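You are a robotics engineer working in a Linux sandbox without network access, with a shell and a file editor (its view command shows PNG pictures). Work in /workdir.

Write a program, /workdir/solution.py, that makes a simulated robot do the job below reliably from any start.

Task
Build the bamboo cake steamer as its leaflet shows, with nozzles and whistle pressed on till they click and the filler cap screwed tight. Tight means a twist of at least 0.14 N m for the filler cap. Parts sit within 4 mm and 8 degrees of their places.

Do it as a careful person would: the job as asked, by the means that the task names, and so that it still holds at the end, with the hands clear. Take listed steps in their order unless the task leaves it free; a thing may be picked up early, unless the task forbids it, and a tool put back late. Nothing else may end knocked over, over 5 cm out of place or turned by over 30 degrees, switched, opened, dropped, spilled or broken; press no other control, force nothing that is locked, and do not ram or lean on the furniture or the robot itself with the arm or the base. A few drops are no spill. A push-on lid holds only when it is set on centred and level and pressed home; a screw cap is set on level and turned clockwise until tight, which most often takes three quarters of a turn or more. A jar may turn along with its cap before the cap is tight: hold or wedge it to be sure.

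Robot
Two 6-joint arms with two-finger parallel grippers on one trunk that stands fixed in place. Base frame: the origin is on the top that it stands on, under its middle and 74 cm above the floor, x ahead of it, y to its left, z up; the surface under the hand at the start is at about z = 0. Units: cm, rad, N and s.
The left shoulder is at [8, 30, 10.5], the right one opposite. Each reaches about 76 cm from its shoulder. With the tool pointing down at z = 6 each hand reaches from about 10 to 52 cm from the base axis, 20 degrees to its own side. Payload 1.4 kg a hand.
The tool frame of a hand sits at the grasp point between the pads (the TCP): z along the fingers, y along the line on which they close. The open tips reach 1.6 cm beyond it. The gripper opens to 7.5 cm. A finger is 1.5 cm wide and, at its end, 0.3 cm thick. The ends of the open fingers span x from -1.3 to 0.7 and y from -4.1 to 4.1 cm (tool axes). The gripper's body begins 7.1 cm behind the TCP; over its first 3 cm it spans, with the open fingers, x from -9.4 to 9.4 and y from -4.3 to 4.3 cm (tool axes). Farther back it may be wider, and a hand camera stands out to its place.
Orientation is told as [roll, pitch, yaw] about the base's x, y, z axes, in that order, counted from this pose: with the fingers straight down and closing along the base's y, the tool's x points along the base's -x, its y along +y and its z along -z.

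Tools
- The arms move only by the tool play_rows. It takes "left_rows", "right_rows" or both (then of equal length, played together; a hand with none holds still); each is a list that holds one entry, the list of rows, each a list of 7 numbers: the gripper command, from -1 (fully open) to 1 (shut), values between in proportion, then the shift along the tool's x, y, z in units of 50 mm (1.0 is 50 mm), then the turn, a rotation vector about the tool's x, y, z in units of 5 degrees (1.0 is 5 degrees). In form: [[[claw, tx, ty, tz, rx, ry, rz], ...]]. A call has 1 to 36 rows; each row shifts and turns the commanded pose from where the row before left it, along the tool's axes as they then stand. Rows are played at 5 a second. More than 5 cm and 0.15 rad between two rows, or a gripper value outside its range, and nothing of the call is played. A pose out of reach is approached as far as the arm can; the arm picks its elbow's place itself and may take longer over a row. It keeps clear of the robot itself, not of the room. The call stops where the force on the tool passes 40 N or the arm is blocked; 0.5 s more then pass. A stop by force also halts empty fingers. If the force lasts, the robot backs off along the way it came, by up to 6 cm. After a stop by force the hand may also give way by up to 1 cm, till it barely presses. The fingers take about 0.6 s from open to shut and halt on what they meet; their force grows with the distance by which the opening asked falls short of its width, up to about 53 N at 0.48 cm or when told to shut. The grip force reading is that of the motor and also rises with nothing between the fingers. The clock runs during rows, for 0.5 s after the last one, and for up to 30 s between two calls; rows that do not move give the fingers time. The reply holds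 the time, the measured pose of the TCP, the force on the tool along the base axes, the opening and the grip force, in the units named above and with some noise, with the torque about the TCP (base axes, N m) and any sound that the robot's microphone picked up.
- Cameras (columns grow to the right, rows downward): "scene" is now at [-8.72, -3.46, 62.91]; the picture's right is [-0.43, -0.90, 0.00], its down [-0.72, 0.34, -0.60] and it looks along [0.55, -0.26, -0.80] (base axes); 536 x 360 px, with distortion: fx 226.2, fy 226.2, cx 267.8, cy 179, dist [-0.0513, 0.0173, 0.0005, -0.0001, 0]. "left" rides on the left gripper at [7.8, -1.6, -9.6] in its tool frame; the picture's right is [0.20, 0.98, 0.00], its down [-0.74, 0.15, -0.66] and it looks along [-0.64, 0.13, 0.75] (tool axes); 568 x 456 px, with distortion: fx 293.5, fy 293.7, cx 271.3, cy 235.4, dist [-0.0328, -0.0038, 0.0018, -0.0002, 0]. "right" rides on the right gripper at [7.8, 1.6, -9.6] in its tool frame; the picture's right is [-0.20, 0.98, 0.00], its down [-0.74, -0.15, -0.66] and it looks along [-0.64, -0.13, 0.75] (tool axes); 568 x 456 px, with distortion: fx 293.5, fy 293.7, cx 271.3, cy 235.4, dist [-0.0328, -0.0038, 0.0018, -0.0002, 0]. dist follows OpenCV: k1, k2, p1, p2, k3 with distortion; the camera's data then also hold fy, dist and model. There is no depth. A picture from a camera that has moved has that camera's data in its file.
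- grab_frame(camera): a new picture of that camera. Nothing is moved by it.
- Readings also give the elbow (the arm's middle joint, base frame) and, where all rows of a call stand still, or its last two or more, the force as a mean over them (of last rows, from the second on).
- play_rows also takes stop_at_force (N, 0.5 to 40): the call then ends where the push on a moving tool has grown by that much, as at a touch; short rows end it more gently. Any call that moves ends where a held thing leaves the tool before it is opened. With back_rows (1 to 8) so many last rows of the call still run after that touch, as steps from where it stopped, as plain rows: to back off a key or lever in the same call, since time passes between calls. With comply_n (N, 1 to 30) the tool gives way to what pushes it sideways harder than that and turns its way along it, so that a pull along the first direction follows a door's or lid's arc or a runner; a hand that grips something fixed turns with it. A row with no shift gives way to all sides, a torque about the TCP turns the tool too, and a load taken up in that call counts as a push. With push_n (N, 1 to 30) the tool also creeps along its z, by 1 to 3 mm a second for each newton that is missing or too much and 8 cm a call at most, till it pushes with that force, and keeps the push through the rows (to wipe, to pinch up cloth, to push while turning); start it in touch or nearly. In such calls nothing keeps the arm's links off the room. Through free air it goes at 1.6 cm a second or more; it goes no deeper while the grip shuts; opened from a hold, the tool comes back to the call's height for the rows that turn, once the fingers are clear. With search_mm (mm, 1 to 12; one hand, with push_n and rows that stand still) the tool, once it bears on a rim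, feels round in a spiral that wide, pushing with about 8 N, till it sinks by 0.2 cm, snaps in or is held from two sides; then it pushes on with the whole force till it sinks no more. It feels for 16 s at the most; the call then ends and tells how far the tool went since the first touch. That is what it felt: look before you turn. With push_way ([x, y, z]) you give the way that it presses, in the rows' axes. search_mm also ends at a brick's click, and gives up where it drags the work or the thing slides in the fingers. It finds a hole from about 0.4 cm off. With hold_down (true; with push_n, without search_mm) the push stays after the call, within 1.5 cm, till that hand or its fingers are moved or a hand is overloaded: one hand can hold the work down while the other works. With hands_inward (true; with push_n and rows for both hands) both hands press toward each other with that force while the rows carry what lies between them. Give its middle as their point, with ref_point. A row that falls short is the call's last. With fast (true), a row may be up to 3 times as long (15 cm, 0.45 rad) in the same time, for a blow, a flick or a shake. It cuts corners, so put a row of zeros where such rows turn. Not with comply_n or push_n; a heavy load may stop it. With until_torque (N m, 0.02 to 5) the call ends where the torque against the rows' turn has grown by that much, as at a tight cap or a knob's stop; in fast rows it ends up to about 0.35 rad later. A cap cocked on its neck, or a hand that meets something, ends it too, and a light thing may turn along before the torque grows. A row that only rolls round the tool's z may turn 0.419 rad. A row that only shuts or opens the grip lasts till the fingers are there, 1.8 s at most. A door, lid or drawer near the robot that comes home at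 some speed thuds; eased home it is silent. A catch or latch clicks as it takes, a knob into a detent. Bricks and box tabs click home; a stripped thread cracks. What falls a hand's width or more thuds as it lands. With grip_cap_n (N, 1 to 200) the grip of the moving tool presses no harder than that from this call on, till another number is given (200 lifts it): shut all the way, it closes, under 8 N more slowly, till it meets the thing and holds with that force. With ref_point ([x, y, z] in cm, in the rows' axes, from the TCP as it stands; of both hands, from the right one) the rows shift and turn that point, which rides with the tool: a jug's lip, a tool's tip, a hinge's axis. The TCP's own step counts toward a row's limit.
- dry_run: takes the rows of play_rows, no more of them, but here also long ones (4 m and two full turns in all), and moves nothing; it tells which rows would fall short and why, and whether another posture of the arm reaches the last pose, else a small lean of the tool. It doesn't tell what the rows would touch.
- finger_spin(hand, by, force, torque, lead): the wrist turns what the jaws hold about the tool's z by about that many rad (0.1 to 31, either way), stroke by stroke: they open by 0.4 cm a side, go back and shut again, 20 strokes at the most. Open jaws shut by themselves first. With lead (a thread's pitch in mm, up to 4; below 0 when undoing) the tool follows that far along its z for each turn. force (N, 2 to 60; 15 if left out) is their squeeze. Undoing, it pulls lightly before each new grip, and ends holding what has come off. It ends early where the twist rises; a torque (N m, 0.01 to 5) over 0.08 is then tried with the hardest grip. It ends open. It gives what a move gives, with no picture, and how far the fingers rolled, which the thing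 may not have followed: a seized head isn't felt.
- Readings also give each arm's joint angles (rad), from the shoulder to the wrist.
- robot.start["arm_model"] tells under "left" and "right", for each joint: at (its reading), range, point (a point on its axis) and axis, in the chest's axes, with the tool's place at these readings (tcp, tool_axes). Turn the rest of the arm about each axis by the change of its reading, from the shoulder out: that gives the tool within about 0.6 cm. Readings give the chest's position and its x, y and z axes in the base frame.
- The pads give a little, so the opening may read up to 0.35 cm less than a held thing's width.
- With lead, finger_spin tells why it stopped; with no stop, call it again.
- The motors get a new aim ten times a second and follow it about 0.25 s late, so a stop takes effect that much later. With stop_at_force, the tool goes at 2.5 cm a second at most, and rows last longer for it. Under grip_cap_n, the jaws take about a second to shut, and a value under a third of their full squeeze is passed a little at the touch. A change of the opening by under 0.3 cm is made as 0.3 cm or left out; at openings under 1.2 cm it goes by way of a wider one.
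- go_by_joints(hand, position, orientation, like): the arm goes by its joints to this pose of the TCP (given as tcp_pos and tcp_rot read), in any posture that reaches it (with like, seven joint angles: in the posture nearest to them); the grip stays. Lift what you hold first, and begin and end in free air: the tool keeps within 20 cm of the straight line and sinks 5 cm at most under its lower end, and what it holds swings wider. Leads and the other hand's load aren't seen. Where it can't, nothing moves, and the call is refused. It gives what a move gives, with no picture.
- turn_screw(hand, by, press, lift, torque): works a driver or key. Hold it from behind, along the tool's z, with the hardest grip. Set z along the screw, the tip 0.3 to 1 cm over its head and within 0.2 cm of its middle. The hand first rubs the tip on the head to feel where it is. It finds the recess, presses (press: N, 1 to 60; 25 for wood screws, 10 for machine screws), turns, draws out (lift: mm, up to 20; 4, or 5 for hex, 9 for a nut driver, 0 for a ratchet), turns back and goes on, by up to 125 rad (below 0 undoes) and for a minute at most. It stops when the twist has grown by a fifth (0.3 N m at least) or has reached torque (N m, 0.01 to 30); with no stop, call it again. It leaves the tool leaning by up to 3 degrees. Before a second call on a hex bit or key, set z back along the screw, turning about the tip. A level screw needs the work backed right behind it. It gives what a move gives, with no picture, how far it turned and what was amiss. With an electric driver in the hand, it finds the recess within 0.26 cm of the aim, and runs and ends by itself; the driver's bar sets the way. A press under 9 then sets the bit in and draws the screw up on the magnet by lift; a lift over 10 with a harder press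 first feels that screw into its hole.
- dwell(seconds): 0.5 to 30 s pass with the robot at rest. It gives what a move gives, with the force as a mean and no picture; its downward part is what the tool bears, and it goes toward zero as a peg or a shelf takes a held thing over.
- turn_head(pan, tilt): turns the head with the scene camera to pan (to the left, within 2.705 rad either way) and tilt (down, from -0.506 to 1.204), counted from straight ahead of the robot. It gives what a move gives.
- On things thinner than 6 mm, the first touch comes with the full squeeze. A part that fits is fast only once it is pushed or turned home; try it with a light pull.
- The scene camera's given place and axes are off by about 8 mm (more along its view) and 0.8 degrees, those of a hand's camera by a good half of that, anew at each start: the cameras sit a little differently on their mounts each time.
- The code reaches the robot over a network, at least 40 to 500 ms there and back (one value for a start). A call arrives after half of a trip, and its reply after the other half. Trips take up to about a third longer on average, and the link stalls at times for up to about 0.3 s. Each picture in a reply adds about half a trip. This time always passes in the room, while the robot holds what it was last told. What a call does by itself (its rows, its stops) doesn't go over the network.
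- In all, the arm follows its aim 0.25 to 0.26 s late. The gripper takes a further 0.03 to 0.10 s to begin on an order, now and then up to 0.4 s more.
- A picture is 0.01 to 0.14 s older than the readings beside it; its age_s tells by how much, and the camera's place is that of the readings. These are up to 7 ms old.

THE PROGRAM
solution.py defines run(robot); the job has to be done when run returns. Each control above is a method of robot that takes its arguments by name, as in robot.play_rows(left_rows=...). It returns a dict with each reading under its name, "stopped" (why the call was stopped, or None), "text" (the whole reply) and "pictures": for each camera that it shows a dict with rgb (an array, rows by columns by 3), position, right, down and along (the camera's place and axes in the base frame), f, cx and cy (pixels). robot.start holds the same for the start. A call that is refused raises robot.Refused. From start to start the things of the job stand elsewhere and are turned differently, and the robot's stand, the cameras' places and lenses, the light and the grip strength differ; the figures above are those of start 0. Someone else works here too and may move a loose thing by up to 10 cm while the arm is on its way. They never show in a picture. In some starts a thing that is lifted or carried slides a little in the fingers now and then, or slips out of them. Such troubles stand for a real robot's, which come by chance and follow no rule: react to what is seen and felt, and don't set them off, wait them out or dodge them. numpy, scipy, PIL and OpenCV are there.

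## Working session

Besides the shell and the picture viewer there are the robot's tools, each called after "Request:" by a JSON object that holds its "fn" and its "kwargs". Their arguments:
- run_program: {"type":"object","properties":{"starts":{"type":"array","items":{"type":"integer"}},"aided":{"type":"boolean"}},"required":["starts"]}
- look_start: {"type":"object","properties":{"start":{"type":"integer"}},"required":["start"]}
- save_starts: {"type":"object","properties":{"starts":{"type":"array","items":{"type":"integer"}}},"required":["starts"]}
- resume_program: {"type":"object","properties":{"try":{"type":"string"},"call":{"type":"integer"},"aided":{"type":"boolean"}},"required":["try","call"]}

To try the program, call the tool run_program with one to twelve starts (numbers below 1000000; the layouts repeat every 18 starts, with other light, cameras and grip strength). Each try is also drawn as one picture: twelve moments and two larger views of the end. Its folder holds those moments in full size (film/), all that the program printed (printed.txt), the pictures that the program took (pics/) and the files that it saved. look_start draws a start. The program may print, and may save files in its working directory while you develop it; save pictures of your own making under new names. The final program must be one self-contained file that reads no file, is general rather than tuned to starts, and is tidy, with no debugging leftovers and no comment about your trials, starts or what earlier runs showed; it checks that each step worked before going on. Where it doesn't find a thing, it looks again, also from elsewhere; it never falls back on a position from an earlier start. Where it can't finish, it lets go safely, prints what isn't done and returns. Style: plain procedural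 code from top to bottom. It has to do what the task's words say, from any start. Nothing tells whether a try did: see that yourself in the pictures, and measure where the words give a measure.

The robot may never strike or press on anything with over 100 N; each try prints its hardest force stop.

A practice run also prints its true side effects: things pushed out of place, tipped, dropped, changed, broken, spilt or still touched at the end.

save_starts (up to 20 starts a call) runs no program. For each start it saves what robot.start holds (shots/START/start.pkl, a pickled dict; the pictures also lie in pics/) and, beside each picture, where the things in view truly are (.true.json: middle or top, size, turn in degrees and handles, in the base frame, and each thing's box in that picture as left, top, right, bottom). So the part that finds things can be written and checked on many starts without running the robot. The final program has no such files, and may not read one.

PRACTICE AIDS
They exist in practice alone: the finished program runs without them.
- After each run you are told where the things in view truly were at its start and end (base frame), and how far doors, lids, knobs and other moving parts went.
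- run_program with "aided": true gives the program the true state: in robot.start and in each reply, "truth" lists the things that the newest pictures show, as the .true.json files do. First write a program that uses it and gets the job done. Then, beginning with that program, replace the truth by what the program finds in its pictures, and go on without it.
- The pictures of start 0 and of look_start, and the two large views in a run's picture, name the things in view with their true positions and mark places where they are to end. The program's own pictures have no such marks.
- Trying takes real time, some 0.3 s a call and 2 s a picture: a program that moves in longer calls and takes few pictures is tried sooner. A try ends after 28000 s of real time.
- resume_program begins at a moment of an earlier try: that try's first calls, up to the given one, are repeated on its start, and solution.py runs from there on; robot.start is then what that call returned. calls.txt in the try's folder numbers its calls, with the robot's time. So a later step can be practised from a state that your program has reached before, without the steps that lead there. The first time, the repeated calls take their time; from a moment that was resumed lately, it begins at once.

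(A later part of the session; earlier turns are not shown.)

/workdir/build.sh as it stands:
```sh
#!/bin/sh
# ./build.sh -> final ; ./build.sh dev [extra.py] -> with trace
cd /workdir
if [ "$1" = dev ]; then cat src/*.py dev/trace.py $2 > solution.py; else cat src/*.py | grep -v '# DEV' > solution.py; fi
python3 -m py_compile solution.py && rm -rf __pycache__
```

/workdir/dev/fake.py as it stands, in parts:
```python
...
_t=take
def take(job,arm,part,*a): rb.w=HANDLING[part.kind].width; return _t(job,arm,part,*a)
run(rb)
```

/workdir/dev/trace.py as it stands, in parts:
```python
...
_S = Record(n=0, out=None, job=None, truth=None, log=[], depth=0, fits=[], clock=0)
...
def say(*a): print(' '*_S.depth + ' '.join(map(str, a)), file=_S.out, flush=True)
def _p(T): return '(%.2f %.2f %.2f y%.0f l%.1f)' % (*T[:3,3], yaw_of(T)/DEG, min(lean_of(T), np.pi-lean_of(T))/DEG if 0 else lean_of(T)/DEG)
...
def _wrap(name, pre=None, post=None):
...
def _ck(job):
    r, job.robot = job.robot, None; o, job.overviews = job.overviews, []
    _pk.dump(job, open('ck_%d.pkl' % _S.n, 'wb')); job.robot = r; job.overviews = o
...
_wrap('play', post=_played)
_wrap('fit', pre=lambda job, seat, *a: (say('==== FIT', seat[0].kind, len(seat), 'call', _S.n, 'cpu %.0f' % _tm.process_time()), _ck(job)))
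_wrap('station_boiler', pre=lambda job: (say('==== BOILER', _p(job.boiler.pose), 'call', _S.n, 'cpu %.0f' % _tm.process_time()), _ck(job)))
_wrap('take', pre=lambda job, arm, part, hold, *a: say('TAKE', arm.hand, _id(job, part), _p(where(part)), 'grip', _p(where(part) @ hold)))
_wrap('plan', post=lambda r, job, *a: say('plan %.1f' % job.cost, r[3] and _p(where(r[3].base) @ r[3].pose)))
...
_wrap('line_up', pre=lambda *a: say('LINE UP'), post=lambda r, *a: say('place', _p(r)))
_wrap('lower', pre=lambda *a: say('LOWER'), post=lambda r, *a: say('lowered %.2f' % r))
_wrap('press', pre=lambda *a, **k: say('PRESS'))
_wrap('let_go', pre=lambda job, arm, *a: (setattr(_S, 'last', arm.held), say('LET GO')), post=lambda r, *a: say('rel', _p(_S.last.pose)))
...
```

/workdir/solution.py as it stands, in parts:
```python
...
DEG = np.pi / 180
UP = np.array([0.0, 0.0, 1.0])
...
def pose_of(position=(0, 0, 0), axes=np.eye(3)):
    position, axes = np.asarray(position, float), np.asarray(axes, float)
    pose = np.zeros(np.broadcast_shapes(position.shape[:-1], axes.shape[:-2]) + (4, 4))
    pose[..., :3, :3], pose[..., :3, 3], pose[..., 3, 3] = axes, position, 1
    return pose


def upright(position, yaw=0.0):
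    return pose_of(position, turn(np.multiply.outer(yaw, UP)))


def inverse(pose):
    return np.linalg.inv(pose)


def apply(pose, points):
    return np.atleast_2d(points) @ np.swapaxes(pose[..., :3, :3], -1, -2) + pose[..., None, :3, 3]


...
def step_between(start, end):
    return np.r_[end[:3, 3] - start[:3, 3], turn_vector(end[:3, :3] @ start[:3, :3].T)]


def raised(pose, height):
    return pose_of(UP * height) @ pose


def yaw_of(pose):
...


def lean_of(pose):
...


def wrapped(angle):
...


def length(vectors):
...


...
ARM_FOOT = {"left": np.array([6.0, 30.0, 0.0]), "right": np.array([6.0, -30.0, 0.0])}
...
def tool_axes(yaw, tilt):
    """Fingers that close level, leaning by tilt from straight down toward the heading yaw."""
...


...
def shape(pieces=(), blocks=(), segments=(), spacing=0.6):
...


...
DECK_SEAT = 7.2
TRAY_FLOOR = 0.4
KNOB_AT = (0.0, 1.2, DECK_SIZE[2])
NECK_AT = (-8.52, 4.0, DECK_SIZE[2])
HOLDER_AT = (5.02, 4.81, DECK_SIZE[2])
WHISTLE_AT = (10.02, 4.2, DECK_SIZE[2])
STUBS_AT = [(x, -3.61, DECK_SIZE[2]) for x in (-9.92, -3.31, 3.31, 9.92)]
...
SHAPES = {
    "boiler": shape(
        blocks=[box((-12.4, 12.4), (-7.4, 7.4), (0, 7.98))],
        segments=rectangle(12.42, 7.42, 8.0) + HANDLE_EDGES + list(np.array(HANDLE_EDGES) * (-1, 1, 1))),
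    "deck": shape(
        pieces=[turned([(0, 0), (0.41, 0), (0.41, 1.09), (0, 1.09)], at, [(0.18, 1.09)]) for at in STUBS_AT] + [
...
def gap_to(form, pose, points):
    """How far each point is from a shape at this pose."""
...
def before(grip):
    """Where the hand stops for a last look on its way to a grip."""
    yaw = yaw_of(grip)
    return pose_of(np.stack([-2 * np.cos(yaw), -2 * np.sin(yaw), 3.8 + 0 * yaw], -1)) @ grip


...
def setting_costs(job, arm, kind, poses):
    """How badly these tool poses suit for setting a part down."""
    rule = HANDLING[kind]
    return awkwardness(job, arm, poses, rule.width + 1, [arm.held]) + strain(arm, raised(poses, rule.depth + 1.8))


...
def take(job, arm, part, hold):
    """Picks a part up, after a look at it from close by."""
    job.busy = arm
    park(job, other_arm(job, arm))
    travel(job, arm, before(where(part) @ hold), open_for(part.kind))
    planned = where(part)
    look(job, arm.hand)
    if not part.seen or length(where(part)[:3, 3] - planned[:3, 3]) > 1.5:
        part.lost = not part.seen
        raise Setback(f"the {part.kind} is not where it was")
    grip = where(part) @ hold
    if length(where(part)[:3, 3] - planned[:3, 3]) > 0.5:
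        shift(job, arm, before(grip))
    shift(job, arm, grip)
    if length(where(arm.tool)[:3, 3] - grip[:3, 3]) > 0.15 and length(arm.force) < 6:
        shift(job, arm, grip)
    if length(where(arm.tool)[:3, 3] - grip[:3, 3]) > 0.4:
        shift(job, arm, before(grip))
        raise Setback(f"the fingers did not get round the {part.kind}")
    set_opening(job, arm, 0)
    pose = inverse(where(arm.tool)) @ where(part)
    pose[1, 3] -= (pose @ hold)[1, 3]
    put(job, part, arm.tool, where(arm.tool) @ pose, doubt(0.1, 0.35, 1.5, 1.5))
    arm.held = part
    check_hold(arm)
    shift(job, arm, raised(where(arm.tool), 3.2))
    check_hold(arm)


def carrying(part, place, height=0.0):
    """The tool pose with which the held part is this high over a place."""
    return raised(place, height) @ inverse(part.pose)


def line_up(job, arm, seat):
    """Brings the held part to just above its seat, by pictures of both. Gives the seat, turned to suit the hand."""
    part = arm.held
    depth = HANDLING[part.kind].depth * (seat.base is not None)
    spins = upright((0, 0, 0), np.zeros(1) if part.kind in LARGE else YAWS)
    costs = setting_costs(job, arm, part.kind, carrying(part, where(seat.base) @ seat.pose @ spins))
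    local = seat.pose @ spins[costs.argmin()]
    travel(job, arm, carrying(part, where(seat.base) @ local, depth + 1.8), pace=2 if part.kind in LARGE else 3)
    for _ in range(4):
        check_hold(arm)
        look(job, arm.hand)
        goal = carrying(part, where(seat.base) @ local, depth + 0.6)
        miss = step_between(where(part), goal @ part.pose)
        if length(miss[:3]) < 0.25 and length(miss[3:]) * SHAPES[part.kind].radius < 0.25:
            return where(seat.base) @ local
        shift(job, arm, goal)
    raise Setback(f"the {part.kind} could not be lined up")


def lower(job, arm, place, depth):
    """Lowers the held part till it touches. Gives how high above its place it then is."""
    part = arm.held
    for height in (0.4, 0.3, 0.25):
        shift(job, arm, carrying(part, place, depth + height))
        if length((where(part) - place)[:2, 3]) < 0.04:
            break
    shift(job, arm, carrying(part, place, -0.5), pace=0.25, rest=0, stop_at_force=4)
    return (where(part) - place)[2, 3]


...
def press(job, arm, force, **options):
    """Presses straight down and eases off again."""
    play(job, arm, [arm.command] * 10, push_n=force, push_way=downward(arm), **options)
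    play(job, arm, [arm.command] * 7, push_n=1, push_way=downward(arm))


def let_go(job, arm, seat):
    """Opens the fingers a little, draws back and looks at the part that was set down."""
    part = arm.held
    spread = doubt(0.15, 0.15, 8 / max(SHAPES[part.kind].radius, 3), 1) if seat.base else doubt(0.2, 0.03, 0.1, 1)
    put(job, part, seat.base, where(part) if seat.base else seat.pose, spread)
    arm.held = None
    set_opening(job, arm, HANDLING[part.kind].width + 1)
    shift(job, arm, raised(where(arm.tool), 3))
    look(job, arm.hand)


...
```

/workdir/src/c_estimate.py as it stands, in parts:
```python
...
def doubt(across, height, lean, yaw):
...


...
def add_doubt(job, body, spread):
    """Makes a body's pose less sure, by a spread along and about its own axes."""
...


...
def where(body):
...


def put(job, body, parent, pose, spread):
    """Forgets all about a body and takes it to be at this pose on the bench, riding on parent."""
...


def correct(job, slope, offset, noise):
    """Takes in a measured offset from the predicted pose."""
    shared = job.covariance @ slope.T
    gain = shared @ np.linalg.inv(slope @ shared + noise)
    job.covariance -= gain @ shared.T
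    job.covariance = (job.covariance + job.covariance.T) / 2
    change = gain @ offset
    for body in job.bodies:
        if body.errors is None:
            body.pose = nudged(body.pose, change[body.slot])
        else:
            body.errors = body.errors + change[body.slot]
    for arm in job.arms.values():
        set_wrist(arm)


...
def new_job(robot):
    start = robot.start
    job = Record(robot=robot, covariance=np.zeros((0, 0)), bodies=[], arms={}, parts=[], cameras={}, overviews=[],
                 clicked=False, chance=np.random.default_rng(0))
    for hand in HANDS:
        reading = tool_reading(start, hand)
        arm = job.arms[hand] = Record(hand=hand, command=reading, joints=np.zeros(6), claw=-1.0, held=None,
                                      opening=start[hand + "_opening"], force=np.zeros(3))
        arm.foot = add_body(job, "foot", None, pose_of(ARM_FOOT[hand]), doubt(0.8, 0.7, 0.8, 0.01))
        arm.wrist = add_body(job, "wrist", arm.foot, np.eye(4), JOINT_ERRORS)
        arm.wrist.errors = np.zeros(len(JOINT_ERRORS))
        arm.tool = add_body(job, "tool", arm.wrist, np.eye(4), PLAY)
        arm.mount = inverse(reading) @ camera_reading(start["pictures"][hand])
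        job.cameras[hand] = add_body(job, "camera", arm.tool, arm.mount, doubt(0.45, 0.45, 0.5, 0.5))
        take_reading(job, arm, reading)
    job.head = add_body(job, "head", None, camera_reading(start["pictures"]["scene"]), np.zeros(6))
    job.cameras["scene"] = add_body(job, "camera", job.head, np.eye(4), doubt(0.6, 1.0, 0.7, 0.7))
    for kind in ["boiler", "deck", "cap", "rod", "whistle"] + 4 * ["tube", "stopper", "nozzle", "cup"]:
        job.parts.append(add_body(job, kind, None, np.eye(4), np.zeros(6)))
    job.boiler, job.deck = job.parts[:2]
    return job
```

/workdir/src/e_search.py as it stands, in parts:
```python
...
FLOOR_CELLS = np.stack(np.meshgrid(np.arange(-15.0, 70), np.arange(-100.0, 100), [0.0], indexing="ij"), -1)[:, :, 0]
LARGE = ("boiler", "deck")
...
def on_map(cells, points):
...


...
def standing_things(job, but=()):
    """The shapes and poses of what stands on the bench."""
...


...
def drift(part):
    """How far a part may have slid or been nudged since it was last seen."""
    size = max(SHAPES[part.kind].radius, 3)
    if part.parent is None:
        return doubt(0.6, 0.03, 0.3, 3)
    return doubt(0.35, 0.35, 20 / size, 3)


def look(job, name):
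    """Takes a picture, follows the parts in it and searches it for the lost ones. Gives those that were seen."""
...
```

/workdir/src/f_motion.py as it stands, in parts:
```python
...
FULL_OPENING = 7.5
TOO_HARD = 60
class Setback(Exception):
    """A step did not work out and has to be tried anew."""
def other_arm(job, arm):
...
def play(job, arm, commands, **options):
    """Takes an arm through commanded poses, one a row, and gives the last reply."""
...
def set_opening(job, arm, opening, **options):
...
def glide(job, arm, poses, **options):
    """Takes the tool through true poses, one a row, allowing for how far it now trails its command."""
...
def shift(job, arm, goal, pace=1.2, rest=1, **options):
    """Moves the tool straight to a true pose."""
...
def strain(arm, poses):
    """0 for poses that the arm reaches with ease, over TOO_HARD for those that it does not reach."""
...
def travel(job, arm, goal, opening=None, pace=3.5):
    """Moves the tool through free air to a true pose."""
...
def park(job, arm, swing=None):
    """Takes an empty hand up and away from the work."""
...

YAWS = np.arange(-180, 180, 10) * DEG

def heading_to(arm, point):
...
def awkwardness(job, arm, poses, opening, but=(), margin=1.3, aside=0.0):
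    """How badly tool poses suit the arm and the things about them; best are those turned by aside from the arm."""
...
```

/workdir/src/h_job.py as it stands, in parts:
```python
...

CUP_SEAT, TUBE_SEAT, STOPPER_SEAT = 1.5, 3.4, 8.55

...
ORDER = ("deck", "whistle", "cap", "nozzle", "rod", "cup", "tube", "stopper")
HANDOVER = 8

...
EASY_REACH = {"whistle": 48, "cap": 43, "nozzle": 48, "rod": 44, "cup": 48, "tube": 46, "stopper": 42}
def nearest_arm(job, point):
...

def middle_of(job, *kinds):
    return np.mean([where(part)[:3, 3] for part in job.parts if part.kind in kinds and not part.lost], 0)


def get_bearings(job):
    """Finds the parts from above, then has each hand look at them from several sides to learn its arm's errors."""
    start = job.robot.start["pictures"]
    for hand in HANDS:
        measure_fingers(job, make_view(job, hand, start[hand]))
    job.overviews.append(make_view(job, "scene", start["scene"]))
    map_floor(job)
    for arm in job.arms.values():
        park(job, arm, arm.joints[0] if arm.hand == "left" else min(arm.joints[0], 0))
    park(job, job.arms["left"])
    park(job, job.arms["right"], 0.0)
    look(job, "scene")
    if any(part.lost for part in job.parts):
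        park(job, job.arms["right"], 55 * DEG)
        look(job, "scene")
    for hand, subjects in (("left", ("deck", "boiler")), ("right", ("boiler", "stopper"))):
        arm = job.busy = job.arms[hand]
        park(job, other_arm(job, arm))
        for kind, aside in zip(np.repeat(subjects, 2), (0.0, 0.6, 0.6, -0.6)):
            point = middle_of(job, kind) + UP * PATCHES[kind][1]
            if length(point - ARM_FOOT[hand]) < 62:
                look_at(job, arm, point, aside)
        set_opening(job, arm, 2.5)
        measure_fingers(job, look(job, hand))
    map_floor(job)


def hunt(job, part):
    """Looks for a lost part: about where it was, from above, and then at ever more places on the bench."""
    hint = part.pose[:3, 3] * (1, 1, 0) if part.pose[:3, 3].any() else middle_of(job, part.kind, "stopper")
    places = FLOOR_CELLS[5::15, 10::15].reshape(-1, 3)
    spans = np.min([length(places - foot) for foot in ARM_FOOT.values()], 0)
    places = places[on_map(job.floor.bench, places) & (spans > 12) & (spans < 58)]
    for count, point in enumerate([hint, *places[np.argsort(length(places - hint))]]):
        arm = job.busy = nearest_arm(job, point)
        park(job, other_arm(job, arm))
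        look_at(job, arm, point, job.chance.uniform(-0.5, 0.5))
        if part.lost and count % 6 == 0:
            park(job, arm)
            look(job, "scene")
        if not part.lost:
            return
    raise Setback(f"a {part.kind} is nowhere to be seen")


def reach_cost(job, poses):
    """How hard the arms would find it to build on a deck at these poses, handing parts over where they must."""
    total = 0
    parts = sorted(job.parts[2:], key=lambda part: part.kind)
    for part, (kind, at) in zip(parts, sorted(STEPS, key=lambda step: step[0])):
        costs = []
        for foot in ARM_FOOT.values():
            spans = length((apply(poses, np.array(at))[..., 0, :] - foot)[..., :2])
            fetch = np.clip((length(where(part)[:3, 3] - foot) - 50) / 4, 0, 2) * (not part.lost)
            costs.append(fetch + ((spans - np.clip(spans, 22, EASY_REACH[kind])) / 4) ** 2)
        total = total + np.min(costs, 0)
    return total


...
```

```bash
cd /workdir
cat > src/g_handling.py <<'EOF'
# ---------------------------------------------------------------- handling the parts

PAD = np.array([0.0, 0.0, 0.9])
TILTS = np.arange(10, 41, 5) * DEG


def leaflet_step(base, places, height, width, depth, push=0, yaws=(0.0,)):
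    """On which part and where on it a part goes, at which height it is held and how wide it is there,
    how deep it goes onto or into its seat, and how hard it is pushed."""
    return Record(base=base, poses=[upright(place, yaw) for place in places for yaw in yaws],
                  height=height, width=width, depth=depth, push=push)


STEPS = {
    "deck": leaflet_step("boiler", [UP * DECK_SEAT], 3.1, 2.7, 0.8, yaws=(0.0, np.pi)),
    "whistle": leaflet_step("deck", [WHISTLE_AT], 4.1, 2.06, 0.9, push=28),
    "cap": leaflet_step("deck", [NECK_AT + UP * 0.65], 1.7, 3.84, 0.45, push=6),
    "nozzle": leaflet_step("deck", STUBS_AT, 2.5, 1.58, 1.1, push=28),
    "rod": leaflet_step("deck", [HOLDER_AT], 7.4, 2.66, 2.85),
    "cup": leaflet_step("nozzle", [UP * 1.5], 2.3, 4.7, 1.7),
    "tube": leaflet_step("cup", [UP * 1.9], 4.9, 3.88, 1.2),
    "stopper": leaflet_step("tube", [UP * 5.15], 2.65, 1.48, 1.05),
}
CLICKING = ("whistle", "nozzle")


def open_for(kind):
    return min(STEPS[kind].width + 2.6, FULL_OPENING)


def before(grip):
    """Where the hand stops for a last look on its way to a grip."""
    yaw = yaw_of(grip)
    return pose_of(np.stack([-2 * np.cos(yaw), -2 * np.sin(yaw), 3.8 + 0 * yaw], -1)) @ grip


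def holds(kind, yaws=YAWS, tilts=TILTS):
    """The ways to hold a part, as tool poses in the part's frame, by tilt and yaw."""
    axes = tool_axes(*np.meshgrid(yaws, tilts))
    middle = np.r_[KNOB_AT[:2] if kind == "deck" else (0, 0), STEPS[kind].height]
    return pose_of(middle - axes @ PAD, axes)


def taking_costs(job, arm, part, hold):
    poses = where(part) @ hold
    costs = sum(awkwardness(job, arm, pose, open_for(part.kind), [part]) for pose in (poses, before(poses)))
    tilts = np.arccos(-poses[..., 2, 2])
    return costs / 2 + strain(arm, raised(poses, 3)) + ((tilts - 18 * DEG) / (12 * DEG)) ** 2


def setting_costs(job, arm, kind, poses):
    """How badly these tool poses suit for setting a part down."""
    step = STEPS[kind]
    return awkwardness(job, arm, poses, step.width + 1, [arm.held]) + strain(arm, raised(poses, step.depth + 1.8))


def grips(arm, part):
    return abs(arm.opening - STEPS[part.kind].width + 0.15) < 0.4


def check_hold(arm):
    if not grips(arm, arm.held):
        raise Setback(f"the {arm.held.kind} has slipped out of the fingers")


def close_on(job, arm, part, grip):
    """Brings the open fingers round a part and shuts them."""
    shift(job, arm, grip)
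    if length(where(arm.tool)[:3, 3] - grip[:3, 3]) > 0.15 and length(arm.force) < 6:
        shift(job, arm, grip)
    if length(where(arm.tool)[:3, 3] - grip[:3, 3]) < 0.45:
        set_opening(job, arm, 0)
    if not grips(arm, part):
        set_opening(job, arm, open_for(part.kind))
        shift(job, arm, before(grip))
        add_doubt(job, part, drift(part))
        raise Setback(f"the fingers did not get round the {part.kind}")


def take(job, arm, part, hold):
    """Picks a part up, after a look at it from close by."""
    call_on(job, arm)
    planned, cost = where(part), taking_costs(job, arm, part, hold)
    travel(job, arm, before(planned @ hold), open_for(part.kind))
    look(job, arm.hand)
    moved = length(where(part)[:3, 3] - planned[:3, 3])
    if not part.seen:
        lose(job, part)
    if part.lost or moved > 1.5 or taking_costs(job, arm, part, hold) > cost + 15:
        raise Setback(f"things have changed round the {part.kind}")
    if moved > 0.5:
        shift(job, arm, before(where(part) @ hold))
    close_on(job, arm, part, where(part) @ hold)
    pose = inverse(where(arm.tool)) @ where(part)
    pose[1, 3] -= (pose @ hold)[1, 3]
    put(job, part, arm.tool, where(arm.tool) @ pose, doubt(0.1, 0.3, 1.5, 1.5))
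    arm.held = part
    shift(job, arm, raised(where(arm.tool), 3.4))
    check_hold(arm)


def carrying(part, place, height=0.0):
    """The tool pose with which the held part is this high over a place."""
    return raised(place, height) @ inverse(part.pose)


def place_of(seat):
    return where(seat.base) @ seat.pose


def height_over(part, seat):
    return (where(part) - place_of(seat))[2, 3]


def line_up(job, arm, seat, depth):
    """Brings the held part to just above its seat, by pictures of both. Gives its place, turned to suit the hand."""
    part = arm.held
    spins = upright((0, 0, 0), np.zeros(1) if part.kind in LARGE else YAWS)
    spin = spins[setting_costs(job, arm, part.kind, carrying(part, place_of(seat) @ spins)).argmin()]
    travel(job, arm, carrying(part, place_of(seat) @ spin, depth + 1.8), pace=2 if part.kind in LARGE else 3)
    for _ in range(5):
        check_hold(arm)
        add_doubt(job, part, doubt(0.02, 0.2, 0.5, 0.5))
        look(job, arm.hand)
        place = upright(place_of(seat)[:3, 3], yaw_of(place_of(seat))) @ spin
        miss = step_between(where(part), raised(place, depth + 0.6))
        if seat.base and part is not job.deck and not job.deck.seen:
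            lose(job, job.deck)
            raise Setback("the deck is not where it was")
        if length(miss[:3]) < 0.3 and length(miss[3:]) * SHAPES[part.kind].radius < 0.25:
            return place
        shift(job, arm, carrying(part, place, depth + (0.6 if length(miss[:2]) < 1 else 1.8)))
    raise Setback(f"the {part.kind} could not be lined up")


def lower(job, arm, place, depth):
    """Lowers the held part till it touches."""
    part = arm.held
    for height in (0.45, 0.35, 0.3):
        shift(job, arm, carrying(part, place, depth + height))
        if length((where(part) - place)[:2, 3]) < 0.05:
            break
    shift(job, arm, carrying(part, place, -0.6), pace=0.25, rest=0, stop_at_force=4)
    check_hold(arm)


def downward(arm):
    return [float(value) for value in -where(arm.tool)[2, :3]]


def press(job, arm, force, **options):
    """Presses straight down and eases off again."""
    play(job, arm, [arm.command] * 10, push_n=force, push_way=downward(arm), **options)
    play(job, arm, [arm.command] * 7, push_n=1, push_way=downward(arm))
    check_hold(arm)


def seat_part(job, arm, seat):
    """Sets the held part on its seat and pushes it home. False if it stays too high or does not click."""
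    part, step = arm.held, STEPS[arm.held.kind]
    job.clicked = False
    lower(job, arm, line_up(job, arm, seat, step.depth), step.depth)
    if height_over(part, seat) > 0.55:
        press(job, arm, 3)
    if height_over(part, seat) > 0.55 and seat.base is job.deck:
        press(job, arm, 10, search_mm=4)
    if height_over(part, seat) > 0.55:
        return False
    for force in (step.push, 30) if part.kind in CLICKING else (step.push,):
        if force and not job.clicked:
            press(job, arm, force)
    return job.clicked or part.kind not in CLICKING


def let_go(job, arm, seat):
    """Opens the fingers a little, draws back and looks at the part that was set down."""
    part = arm.held
    pose = upright(np.r_[(where(part) + place_of(seat))[:2, 3] / 2, place_of(seat)[2, 3]], yaw_of(where(part)))
    put(job, part, seat.base, pose, doubt(0.15, 0.1, 6 / max(SHAPES[part.kind].radius, 3), 1))
    arm.held = None
    set_opening(job, arm, STEPS[part.kind].width + 1)
    shift(job, arm, raised(where(arm.tool), 3))
    look(job, arm.hand)


def sits(part, seat):
    """Whether a part is, by the pictures, on its seat."""
    pose = inverse(place_of(seat)) @ where(part)
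    lean = lean_of(pose)
    return length(pose[:2, 3]) < 0.4 and lean < 7 * DEG and pose[2, 3] + 0.6 * lean * SHAPES[part.kind].radius < 0.4


def set_down(job, arm, seat):
    """Sets the held part on a seat, or on the bench for a seat with no base, and lets go of it."""
    part = arm.held
    if seat.base is None:
        lower(job, arm, line_up(job, arm, seat, 0), 0)
        return let_go(job, arm, seat)
    for _ in range(3):
        if seat_part(job, arm, seat):
            break
        shift(job, arm, raised(where(arm.tool), STEPS[part.kind].depth + 1.8 - height_over(part, seat)))
        add_doubt(job, part, drift(part))
    else:
        raise Setback(f"the {part.kind} does not go home")
    let_go(job, arm, seat)
    if part.kind in CLICKING:
        put(job, part, seat.base, place_of(seat), doubt(0.02, 0.02, 0.3, 0.3))
    elif part.seen is False:
        lose(job, part)
    if part.lost or not sits(part, seat):
        raise Setback(f"the {part.kind} does not sit right")
    part.seat = seat


def widest_stroke(job, arm, place):
    """The longest clockwise row of tool poses in which the arm can hold a cap at this place."""
    poses = place @ holds("cap", heading_to(arm, place[:3, 3]) - yaw_of(place) - 0.125 * np.arange(-14, 15))
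    costs = awkwardness(job, arm, poses, STEPS["cap"].width + 1.4, [job.cap], margin=0.9)
    rows = [poses[tilt, list(run)] for tilt in range(len(TILTS))
            for free, run in itertools.groupby(range(poses.shape[1]), lambda i: costs[tilt, i] < 10) if free]
    return max(rows, key=len, default=[])


def tighten(job):
    """Screws the cap down stroke by stroke, till it holds against a twist well over the one asked for."""
    neck = pose_of(NECK_AT + UP * 0.25)
    arm = max(job.arms.values(), key=lambda arm: len(widest_stroke(job, arm, where(job.deck) @ neck)) + 6 * (arm is job.busy))
    stroke = widest_stroke(job, arm, where(job.deck) @ neck)
    if len(stroke) < 6:
        raise Setback("no arm can turn the cap")
    stroke = inverse(where(job.deck)) @ stroke
    call_on(job, arm)
    travel(job, arm, before(where(job.deck) @ stroke[0]), STEPS["cap"].width + 1.4)
    for _ in range(3 + 150 // (len(stroke) - 3)):
        look(job, arm.hand)
        if not job.deck.seen:
            lose(job, job.deck)
            raise Setback("the deck is not where it was")
        close_on(job, arm, job.cap, where(job.deck) @ stroke[0])
        push = dict(push_n=4, push_way=downward(arm))
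        if glide(job, arm, where(job.deck) @ stroke[1:-2], until_torque=0.3, **push)["stopped"]:
            middle = where(job.deck) @ neck
            onward = middle @ upright((0, 0, 0), -0.07 * np.array([1, 2, 3, 3])) @ inverse(middle) @ where(arm.tool)
            job.tight = glide(job, arm, onward, **push)[arm.hand + "_moment"][2] > 0.32 and grips(arm, job.cap)
        set_opening(job, arm, STEPS["cap"].width + 1.4)
        add_doubt(job, job.cap, doubt(0, 0.2, 0, 0))
        if job.tight:
            job.cap.seat.pose = pose_of(NECK_AT)
            break
        reached = np.argmin(abs(wrapped(yaw_of(where(job.deck) @ stroke) - yaw_of(where(arm.tool)))))
        glide(job, arm, raised(where(job.deck) @ stroke[reached::-1], 0.5))
    shift(job, arm, raised(where(arm.tool), 3))
    look(job, arm.hand)
    if not (job.tight and sits(job.cap, job.cap.seat)):
        job.tight, job.cap.seat = False, None
        raise Setback("the cap does not screw down")


EOF
python3 - <<'EOF'
p='/workdir/src/h_job.py'; s=open(p).read()
a=s.index('CUP_SEAT, TUBE_SEAT'); b=s.index('HANDOVER = 8')
s=s[:a]+s[b:]
s=s.replace('''        arm = job.busy = job.arms[hand]
        park(job, other_arm(job, arm))
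''','''        arm = job.arms[hand]
        call_on(job, arm)
''').replace('''        arm = job.busy = nearest_arm(job, point)
        park(job, other_arm(job, arm))
''','''        arm = nearest_arm(job, point)
        call_on(job, arm)
''')
a=s.index('def reach_cost'); 
s=s[:a]+'''def reach_cost(job, pose):
    """How hard the arms would find it to build on a deck at this pose, handing parts over where they must."""
    total = 0
    for kind, easy in EASY_REACH.items():
        places = {"whistle": [WHISTLE_AT], "cap": [NECK_AT], "rod": [HOLDER_AT]}.get(kind, STUBS_AT)
        for part, place in zip(parts_of(job, kind), apply(pose, places)):
            spans = np.array([length((place - foot)[:2]) for foot in ARM_FOOT.values()])
            fetch = np.array([length(where(part)[:3, 3] - foot) * (not part.lost) for foot in ARM_FOOT.values()])
            total += np.min(np.clip((fetch - 50) / 4, 0, 2) + ((spans - np.clip(spans, 22, easy)) / 4) ** 2)
    return total


def free_seats(job, kind):
    step = STEPS[kind]
    taken = [part.seat for part in parts_of(job, kind) if part.seat]
    return [Record(base=base, pose=pose, cost=reach_cost(job, where(base) @ pose) if kind == "deck" else 0)
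            for base in parts_of(job, step.base) for pose in step.poses
            if not any(seat.base is base and seat.pose is pose for seat in taken)]


def spare_place(job, part, arms):
    """A free, level place within the reach of these arms."""
    radius = SHAPES[part.kind].radius
    level = [cv2.distanceTransform(cells.astype(np.uint8), cv2.DIST_L2, 5) for cells in (job.floor.bare, job.floor.trays)]
    spots = FLOOR_CELLS[np.maximum(*level) > radius + 2.5]
    spots[:, 2] = TRAY_FLOOR * on_map(job.floor.trays, spots)
    room = np.min([gap_to(*thing, spots + UP) for thing in standing_things(job, [part])], 0)
    spans = np.array([length(spots - arm.foot.pose[:3, 3]) for arm in arms])
    costs = np.sum((spans - np.clip(spans, 24, 38)) ** 2, 0) / 30 + np.clip(8 - room, 0, None) ** 2 + 9 * (spots[:, 0] < 9)
    return Record(base=None, pose=upright(spots[costs.argmin()], yaw_of(where(part))))


def plan(job, parts, seats):
    """Chooses the next part, its seat, the arm and the grip. No seat: the other arm has to take the part over."""
    kind, arms = parts[0].kind, list(job.arms.values())
    taking = np.array([[taking_costs(job, arm, part, holds(kind)) + part.troubles * job.chance.uniform(0, 2, len(YAWS))
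                        for part in parts] for arm in arms])
    setting = np.array([[setting_costs(job, arm, kind, place_of(seat) @ holds(kind)) + seat.cost
                         for seat in seats] for arm in arms])
    if kind != "deck":
        setting = setting.min(-1, keepdims=True)
    direct = taking[:, :, None] + setting[:, None]
    relayed = taking[:, :, None] + setting[::-1].min((-1, -2), keepdims=True)[:, None] + HANDOVER
    costs = np.minimum(direct, relayed) + np.reshape([arm is not job.busy for arm in arms], (2, 1, 1, 1, 1))
    table = costs.min((0, 3, 4))
    part, seat = min(zip(*linear_sum_assignment(np.minimum(table, 3 * TOO_HARD))), key=lambda pair: table[pair])
    if table[part, seat] - seats[seat].cost > 2 * TOO_HARD:
        raise Setback(f"no arm gets the {kind} to its place")
    arm, tilt, yaw = np.unravel_index(costs[:, part, seat].argmin(), costs[:, part, seat].shape)
    choice = arm, part, seat, tilt, yaw
    job.cost = table[part, seat]  # DEV
    return arms[arm], parts[part], holds(kind)[tilt, yaw], seats[seat] if direct[choice] < relayed[choice] else None


def fit(job, kind):
    """Brings one more part of this kind to its seat, or nearer to it."""
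    loose = [part for part in parts_of(job, kind) if part.seat is None]
    if all(part.lost for part in loose):
        hunt(job, loose[0])
    loose = [part for part in loose if not part.lost]
    arm, part, hold, seat = plan(job, [part for part in loose if part.parent] or loose, free_seats(job, kind))
    part.troubles += 1
    take(job, arm, part, hold)
    set_down(job, arm, seat or spare_place(job, part, job.arms.values()))
    part.troubles -= 1


def recover(job):
    """Frees the busy hand after a setback."""
    arm = job.busy
    if arm.held and grips(arm, arm.held):
        set_down(job, arm, spare_place(job, arm.held, [arm]))
    elif arm.held:
        lose(job, arm.held)
        arm.held = None
        set_opening(job, arm, arm.opening + 1)
        shift(job, arm, raised(where(arm.tool), 3))


def still_to_do(job):
    """What the leaflet still asks for, in its order."""
    tasks = []
    for kind in STEPS:
        tasks += [kind for part in parts_of(job, kind) if part.seat is None]
        tasks += ["tightening"] * (kind == "cap" and not job.tight)
    return tasks


def build(job):
    setbacks = 0
    while still_to_do(job) and setbacks < 6:
        try:
            recover(job)
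            if still_to_do(job)[0] == "tightening":
                tighten(job)
            else:
                fit(job, still_to_do(job)[0])
        except Setback as setback:
            setbacks += 1
            print(setback)


def run(robot):
    job = new_job(robot)
    get_bearings(job)
    build(job)
    for arm in job.arms.values():
        park(job, arm)
'''
s=s.replace('''def middle_of(''','''def parts_of(job, kind):
    return [part for part in job.parts if part.kind == kind]


def middle_of(''')
open(p,'w').write(s)
p='/workdir/src/f_motion.py'; s=open(p).read()
s=s.replace('''YAWS = np.arange(-180''','''def call_on(job, arm):
    """Gives the bench to one arm."""
    job.busy = arm
    park(job, other_arm(job, arm))


YAWS = np.arange(-180''')
open(p,'w').write(s)
p='/workdir/src/c_estimate.py'; s=open(p).read()
s=s.replace("clicked=False,","clicked=False, tight=False,").replace("job.boiler, job.deck = job.parts[:2]","job.boiler, job.deck, job.cap = job.parts[:3]")
s=s.replace('''def correct(job''','''def lose(job, part):
    """Gives a part's place up as unknown."""
    put(job, part, None, where(part), np.zeros(6))
    part.lost = True


def correct(job''')
open(p,'w').write(s)
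p='/workdir/src/e_search.py'; s=open(p).read()
s=s.replace("return doubt(0.35, 0.35, 20 / size, 3)","return doubt(0.3, 0.5, 20 / size, 3)")
open(p,'w').write(s)
p='/workdir/dev/trace.py'; s=open(p).read()
s=s.replace("pre=lambda job, seat, *a: (say('==== FIT', seat[0].kind, len(seat), 'call'","pre=lambda job, kind, *a: (say('==== FIT', kind, 'call'")
a=s.index("_wrap('station_boiler'"); b=s.index("_wrap('take'")
s=s[:a]+"_wrap('tighten', pre=lambda job: (say('==== TIGHTEN call', _S.n), _ck(job)), post=lambda r, job: say('rel', _p(job.cap.pose)))\n"+s[b:]
s=s.replace("post=lambda r, *a: say('lowered %.2f' % r))","post=lambda r, job, arm, place, *a: (setattr(_S, 'place', place), say('lowered %.2f' % (where(arm.held)-place)[2,3], (where(arm.held)-place)[:2,3])))")
s=s.replace("_wrap('press', pre=lambda *a, **k: say('PRESS'))","_wrap('press', pre=lambda *a, **k: say('PRESS'), post=lambda r, job, arm, f, **k: say('pressed', f, k or '', '%.2f' % (where(arm.held)-_S.place)[2,3], (where(arm.held)-_S.place)[:2,3], 'click' * job.clicked))")
open(p,'w').write(s)
EOF
./build.sh dev && python3 -c "
import subprocess
print(subprocess.run('python3 -m pyflakes solution.py',shell=True,capture_output=True,text=True))"; python3 tr.py | head -20
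```

```text
CompletedProcess(args='python3 -m pyflakes solution.py', returncode=1, stdout='', stderr='
python3.13: No module named pyflakes\n')
== 0 L [39.84, 29.8, 13.36] R [8.6, -64.23, 13.13] head [-0.443, 0.922] cam [-8.72 -3.46 62.91] 226.2 293.5 293.5
  boiler: (36,-34,y176) | deck: (21,2,y-83) | cup: (12,-49) (32,-56) (14,-62) (32,-71) | tube: (34,14) (35,7) (36,-0) (51,-15) | stopper: (40,-49) (40,-56) (40,-64) (40,-71) | rod: (48,-68) | nozzle: (26,-47)
== 1 L [39.94, 29.77, 11.67] R [39.95, -29.75, 13.02] head [0.346, 1.016] cam [-9.02  2.51 62.18] 260.6 293.5 293.5
  boiler: (36,18,y-89) | deck: (26,49,y-88) | cup: (32,-4) (16,-0) (25,-14) (32,-26) | tube: (41,60) (41,53) (41,46) (48,18) | stopper: (40,-4) (40,-11) (40,-19) (40,-26) | rod: (48,-23) | nozzle: (32,-14)
== 2 L [39.79, 29.76, 13.26] R [39.84, -29.83, 13.09] head [0.356, 1.108] cam [-9.7   2.34 61.51] 249.6 293.5 293.5
  boiler: (31,12,y80) | deck: (27,45,y-84) | cup: (30,-8) (32,-16) (23,-15) (32,-31) | tube: (41,57) (42,50) (43,43) (46,11) | stopper: (40,-9) (40,-16) (40,-24) (40,-31) | rod: (48,-28) | nozzle: (14,-14)
== 3 L [39.89, 29.78, 12.18] R [39.68, -29.82, 13.13] head [0.284, 1.004] cam [-8.79  2.11 62.28] 294.9 293.5 293.5
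  boiler: (32,12,y92) | deck: (24,44,y-94) | cup: (32,-9) (32,-16) (32,-24) (32,-31) | tube: (40,54) (40,47) (39,40) (45,10) | stopper: (40,-9) (40,-16) (40,-24) (40,-31) | rod: (48,-28) | nozzle: (19,-6)
== 4 L [40.0, 29.76, 11.66] R [39.76, -29.84, 13.08] head [0.209, 0.939] cam [-8.23  1.65 62.76] 244.1 293.5 293.5
  boiler: (32,6,y149) | deck: (22,43,y-92) | cup: (27,-14) (10,-15) (28,-27) (27,-36) | tube: (37,53) (37,46) (37,39) (41,33) | stopper: (35,-14) (35,-21) (35,-29) (35,-36) | rod: (43,-33) | nozzle: (24,-21)
== 5 L [39.9, 29.78, 12.88] R [40.01, -29.81, 13.05] head [0.333, 1.061] cam [-9.28  2.32 61.81] 222.9 293.5 293.5
  boiler: (34,16,y-92) | deck: (27,49,y-83) | cup: (12,-7) (31,-16) (18,-18) (32,-26) | tube: (40,62) (41,54) (42,47) (51,16) | stopper: (40,-4) (40,-11) (40,-19) (40,-26) | rod: (48,-23) | nozzle: (32,-8)
== 6 L [39.85, 29.81, 12.54] R [39.85, -29.76, 13.08] head [0.272, 1.047] cam [-9.08  1.93 61.94] 263.4 293.5 293.5
  boiler: (27,11,y152) | deck: (24,47,y-92) | cup: (32,-13) (10,-14) (17,-13) (32,-31) | tube: (40,57) (40,50) (39,43) (48,24) | stopper: (40,-9) (40,-16) (40,-24) (40,-31) | rod: (48,-28) | nozzle: (31,-22)
== 7 L [39.86, 29.76, 13.18] R [8.65, -64.23, 13.13] head [-0.419, 1.044] cam [-9.41 -2.94 61.97] 280.2 293.5 293.5
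  boiler: (30,-24,y-9) | deck: (27,5,y-83) | cup: (28,-47) (9,-48) (17,-69) (32,-71) | tube: (40,18) (41,11) (42,4) (40,-4) | stopper: (40,-49) (40,-56) (40,-64) (40,-71) | rod: (48,-68) | nozzle: (22,-50)
== 8 L [39.96, 29.77, 11.03] R [15.8, -53.9, 13.16] head [-0.36, 1.016] cam [-9.06 -2.61 62.17] 279.5 293.5 293.5
  boiler: (32,-20,y-173) | deck: (29,14,y-84) | cup: (28,-39) (32,-46) (26,-55) (32,-61) | tube: (43,27) (44,20) (44,12) (45,5) | stopper: (40,-39) (40,-46) (40,-54) (40,-61) | rod: (48,-58) | nozzle: (31,-52)
== 9 L [40.01, 29.79, 11.52] R [39.9, -29.8, 13.08] head [0.138, 1.155] cam [-9.71  0.88 61.22] 235.4 293.5 293.5
  boiler: (22,2,y31) | deck: (25,36,y-94) | cup: (12,-17) (27,-26) (27,-34) (27,-41) | tube: (41,46) (40,38) (40,31) (44,13) | stopper: (35,-19) (35,-26) (35,-34) (35,-41) | rod: (43,-38) | nozzle: (25,-20)
```

```bash
cd /workdir && sed -i 's/HANDLING/STEPS/' dev/fake.py && timeout 500 python3 dev/fake.py 3 | tail -8; tail -3 /tmp/out.txt | cut -c1-200; cat > dev/s.sh <<'EOF'
#!/bin/sh
# summary of a run's log
for r in "$@"; do for f in /workdir/runs/$r/out.txt; do echo "######## $f"
grep -E "====|plan |TAKE|lowered|pressed|rel \(|SETBACK|HUNT|END|Error|heard|REFUSED" $f | grep -v "'heard': 'snap'" | sed -E 's/ +/ /g; s/ cpu [0-9]+//; s/plan ([0-9.]+) .*/p\1/; s/TAKE (.)[a-z]+ ([a-z0-9]+) \(([-0-9]+)\.[0-9]+ ([-0-9]+)\..*l([0-9]+)\.[0-9]\)/\1 \2 (\3,\4) t\5/; s/.*(#[0-9]+) .*heard.: /\1 HEARD/' | paste -sd'|' | sed 's/|==== /\n/g; s/FIT //g'; done; done
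EOF
chmod +x dev/s.sh
```

```text
the whistle does not go home
the whistle does not go home
the whistle does not go home
the whistle does not go home
the whistle does not go home
the whistle does not go home
#243 t0 play r n14  [40.0, -30.0, 27.0] F [0, 0, 0] M [0, 0, 0] o 7.5 g None  
     trail [ 0.  0. -0.] [-0.  0. -0.] tool (40.00 -30.00 27.00 y-0 l145.0) held (41.57 -30.00 22.31 y151 l15.0)
END calls 243 clock 0 real 6 cpu 6
```

Request:
{"fn": "run_program", "kwargs": {"starts": [3,1], "aided": true}}

```text
start 3: the program ran to its end; ended at 229 s after 120 calls; force stops 0; side effects: none; picture: runs/012_start3/film.png
truly, at the start (base frame, cm): steamer boiler middle [31.7, 12.3, 4.0], turned 92.0 degrees; steam deck middle [24.5, 44.4, 2.6], turned -94.0 degrees; sieve cup middle [32.3, -9.2, 2.0], turned -90.0 degrees; bamboo tube middle [40.3, 54.1, 3.5], turned -94.0 degrees; tube stopper middle [40.3, -9.2, 2.0], turned -90.0 degrees; sieve cup middle [32.3, -16.4, 2.0], turned -90.0 degrees; bamboo tube middle [39.7, 46.9, 3.5], turned -94.0 degrees; tube stopper middle [40.3, -16.4, 2.0], turned -90.0 degrees; sieve cup middle [32.3, -23.6, 2.0], turned -90.0 degrees; bamboo tube middle [39.2, 39.7, 3.5], turned -94.0 degrees; tube stopper middle [40.3, -23.6, 2.0], turned -90.0 degrees; sieve cup middle [32.3, -30.8, 2.0], turned -90.0 degrees; bamboo tube middle [45.1, 10.2, 3.1], turned -165.0 degrees; tube stopper middle [40.3, -30.8, 2.0], turned -90.0 degrees; push rod middle [48.1, -28.0, 4.5], turned -90.0 degrees; steam nozzle middle [18.9, -6.1, 1.6], turned 72.0 degrees
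truly, at the end (base frame, cm): steamer boiler middle [31.7, 12.3, 4.0], turned 92.0 degrees; steam deck middle [31.6, 12.4, 9.4], turned -88.0 degrees; sieve cup middle [32.3, -9.2, 2.0], turned -90.0 degrees; bamboo tube middle [40.3, 54.1, 3.5], turned -94.0 degrees; tube stopper middle [40.3, -9.2, 2.0], turned -90.0 degrees; sieve cup middle [32.3, -16.4, 2.0], turned -90.0 degrees; bamboo tube middle [39.7, 46.9, 3.5], turned -94.0 degrees; tube stopper middle [40.3, -16.4, 2.0], turned -90.0 degrees; sieve cup middle [32.3, -23.6, 2.0], turned -90.0 degrees; bamboo tube middle [39.2, 39.7, 3.5], turned -94.0 degrees; tube stopper middle [40.3, -23.6, 2.0], turned -90.0 degrees; sieve cup middle [32.3, -30.8, 2.0], turned -90.0 degrees; bamboo tube middle [45.1, 10.2, 3.1], turned -165.0 degrees; tube stopper middle [40.3, -30.8, 2.0], turned -90.0 degrees; push rod middle [48.1, -28.0, 4.5], turned -90.0 degrees; steam nozzle middle [18.9, -6.1, 1.6], turned 72.0 degrees
things have changed round the cap
the deck is not where it was
the deck is not where it was
the deck is not where it was
the deck is not where it was
the deck is not where it was

start 1: the program ran to its end; ended at 435 s after 233 calls; force stops 0; side effects: none; picture: runs/012_start1/film.png
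truly, at the start (base frame, cm): steamer boiler middle [35.5, 18.1, 4.0], turned -89.0 degrees; steam deck middle [26.0, 49.0, 2.6], turned -88.0 degrees; sieve cup middle [32.3, -4.2, 2.0], turned -90.0 degrees; bamboo tube middle [40.7, 60.2, 3.5], turned -88.0 degrees; tube stopper middle [40.3, -4.2, 2.0], turned -90.0 degrees; sieve cup middle [16.4, -0.4, 1.6], turned -56.0 degrees; bamboo tube middle [40.9, 53.0, 3.5], turned -88.0 degrees; tube stopper middle [40.3, -11.4, 2.0], turned -90.0 degrees; sieve cup middle [25.2, -13.5, 2.0], turned 1.0 degrees; bamboo tube middle [41.1, 45.8, 3.5], turned -88.0 degrees; tube stopper middle [40.3, -18.6, 2.0], turned -90.0 degrees; sieve cup middle [32.3, -25.8, 2.0], turned -90.0 degrees; bamboo tube middle [47.7, 18.4, 3.1], turned 177.0 degrees; tube stopper middle [40.3, -25.8, 2.0], turned -90.0 degrees; push rod middle [48.1, -23.0, 4.5], turned -90.0 degrees; steam nozzle middle [31.8, -14.5, 2.0], turned 20.0 degrees
truly, at the end (base frame, cm): steamer boiler middle [35.5, 18.1, 4.0], turned -89.0 degrees; steam deck middle [35.5, 18.2, 9.4], turned 90.0 degrees; sieve cup middle [32.3, -4.2, 2.0], turned -90.0 degrees; bamboo tube middle [40.7, 60.2, 3.5], turned -88.0 degrees; tube stopper middle [40.3, -4.2, 2.0], turned -90.0 degrees; sieve cup middle [16.4, -0.4, 1.6], turned -56.0 degrees; bamboo tube middle [40.9, 53.0, 3.5], turned -88.0 degrees; tube stopper middle [40.3, -11.4, 2.0], turned -90.0 degrees; sieve cup middle [25.2, -13.5, 2.0], turned 1.0 degrees; bamboo tube middle [41.1, 45.8, 3.5], turned -88.0 degrees; tube stopper middle [40.3, -18.6, 2.0], turned -90.0 degrees; sieve cup middle [32.3, -25.8, 2.0], turned -90.0 degrees; bamboo tube middle [47.7, 18.4, 3.1], turned 177.0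 degrees; tube stopper middle [40.3, -25.8, 2.0], turned -90.0 degrees; push rod middle [48.1, -23.0, 4.5], turned -90.0 degrees; steam nozzle middle [9.3, 63.9, 1.6], turned 164.0 degrees
the deck is not where it was
the deck is not where it was
the deck is not where it was
the deck is not where it was
the deck is not where it was
the deck is not where it was
```

```bash
cd /workdir; dev/s.sh '012*'
```

```text
######## /workdir/runs/012_start1/out.txt
==== deck call 28| p14.2| l dec1 (25,49) t160| lowered 0.05 [-0.04 -0.22]| rel (-0.10 0.09 7.21 y-0 l0.2)
whistle call 47| p3.4| l whi4 (48,-13) t140| lowered 0.24 [0.06 0.02]| pressed 28 0.14 [0.31 0.02] click| rel (10.01 4.07 1.06 y-50 l0.5)
cap call 66| p3.7| l cap2 (48,-5) t155| lowered 0.10 [ 0.08 -0.01]| pressed 6 0.06 [0.12 0.01] | rel (-8.50 3.95 1.70 y-90 l0.1)
TIGHTEN call 83|rel (-8.51 4.03 1.10 y-90 l0.4)
nozzle call 110| p4.2| l noz11 (16,-16) t165| lowered 0.87 [ 0.06 -0.01]| pressed 3 0.85 [ 0.07 -0.01] | pressed 10 {'search_mm': 4} 0.11 [0.11 0.06] click| rel (3.27 -3.70 1.02 y-30 l1.3)
nozzle call 131| p4.2| l noz15 (11,-7) t165| SETBACK the deck is not where it was|lowered 0.18 [-0.03 -0.03]|rel (8.99 53.99 0.02 y161 l0.5)
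nozzle call 149| p0.0| l noz19 (31,-14) t160| SETBACK the deck is not where it was|lowered 0.19 [-0.02 0.06]|rel (8.99 64.07 0.03 y151 l0.5)
nozzle call 167| p0.2| l noz15 (9,53) t160| SETBACK the deck is not where it was|lowered 0.05 [0. 0.]|rel (9.02 54.00 0.01 y151 l0.5)
nozzle call 186| p0.5| l noz19 (9,64) t161| SETBACK the deck is not where it was|lowered 0.10 [-0.06 0.01]|rel (8.98 64.04 0.02 y141 l0.5)
nozzle call 205| p0.2| l noz19 (8,64) t160| SETBACK the deck is not where it was|lowered 0.08 [0.03 0. ]|rel (9.04 64.01 0.02 y141 l0.4)
nozzle call 224| p0.4| l noz15 (9,53) t160| SETBACK the deck is not where it was|END calls 233 clock 435 real 783
######## /workdir/runs/012_start3/out.txt
==== deck call 28| p11.9| l dec1 (24,44) t160| lowered 0.15 [ 0.08 -0.06]| rel (-0.01 -0.05 7.29 y-180 l0.1)
whistle call 45| p1.1| r whi4 (47,-18) t160| lowered 0.28 [-0.11 0.03]| pressed 28 0.05 [-0.13 0.01] click| rel (9.99 4.19 1.06 y110 l0.3)
cap call 62| p8.1| l cap2 (47,-10) t145| SETBACK things have changed round the cap
cap call 65| HUNT cap2| p11.5| r cap2 (47,-15) t160| lowered 0.34 [ 0.02 -0.01]| rel (13.01 4.01 0.10 y69 l0.1)
cap call 84| p4.7| l cap2 (13,4) t165| lowered 0.14 [-0.09 -0.02]| pressed 6 0.13 [-0.08 -0.04] | rel (-8.51 3.98 1.73 y-130 l0.7)
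TIGHTEN call 102| SETBACK the deck is not where it was
TIGHTEN call 111| SETBACK the deck is not where it was
TIGHTEN call 113| SETBACK the deck is not where it was
TIGHTEN call 115| SETBACK the deck is not where it was
TIGHTEN call 117| SETBACK the deck is not where it was|END calls 120 clock 229 real 388
```

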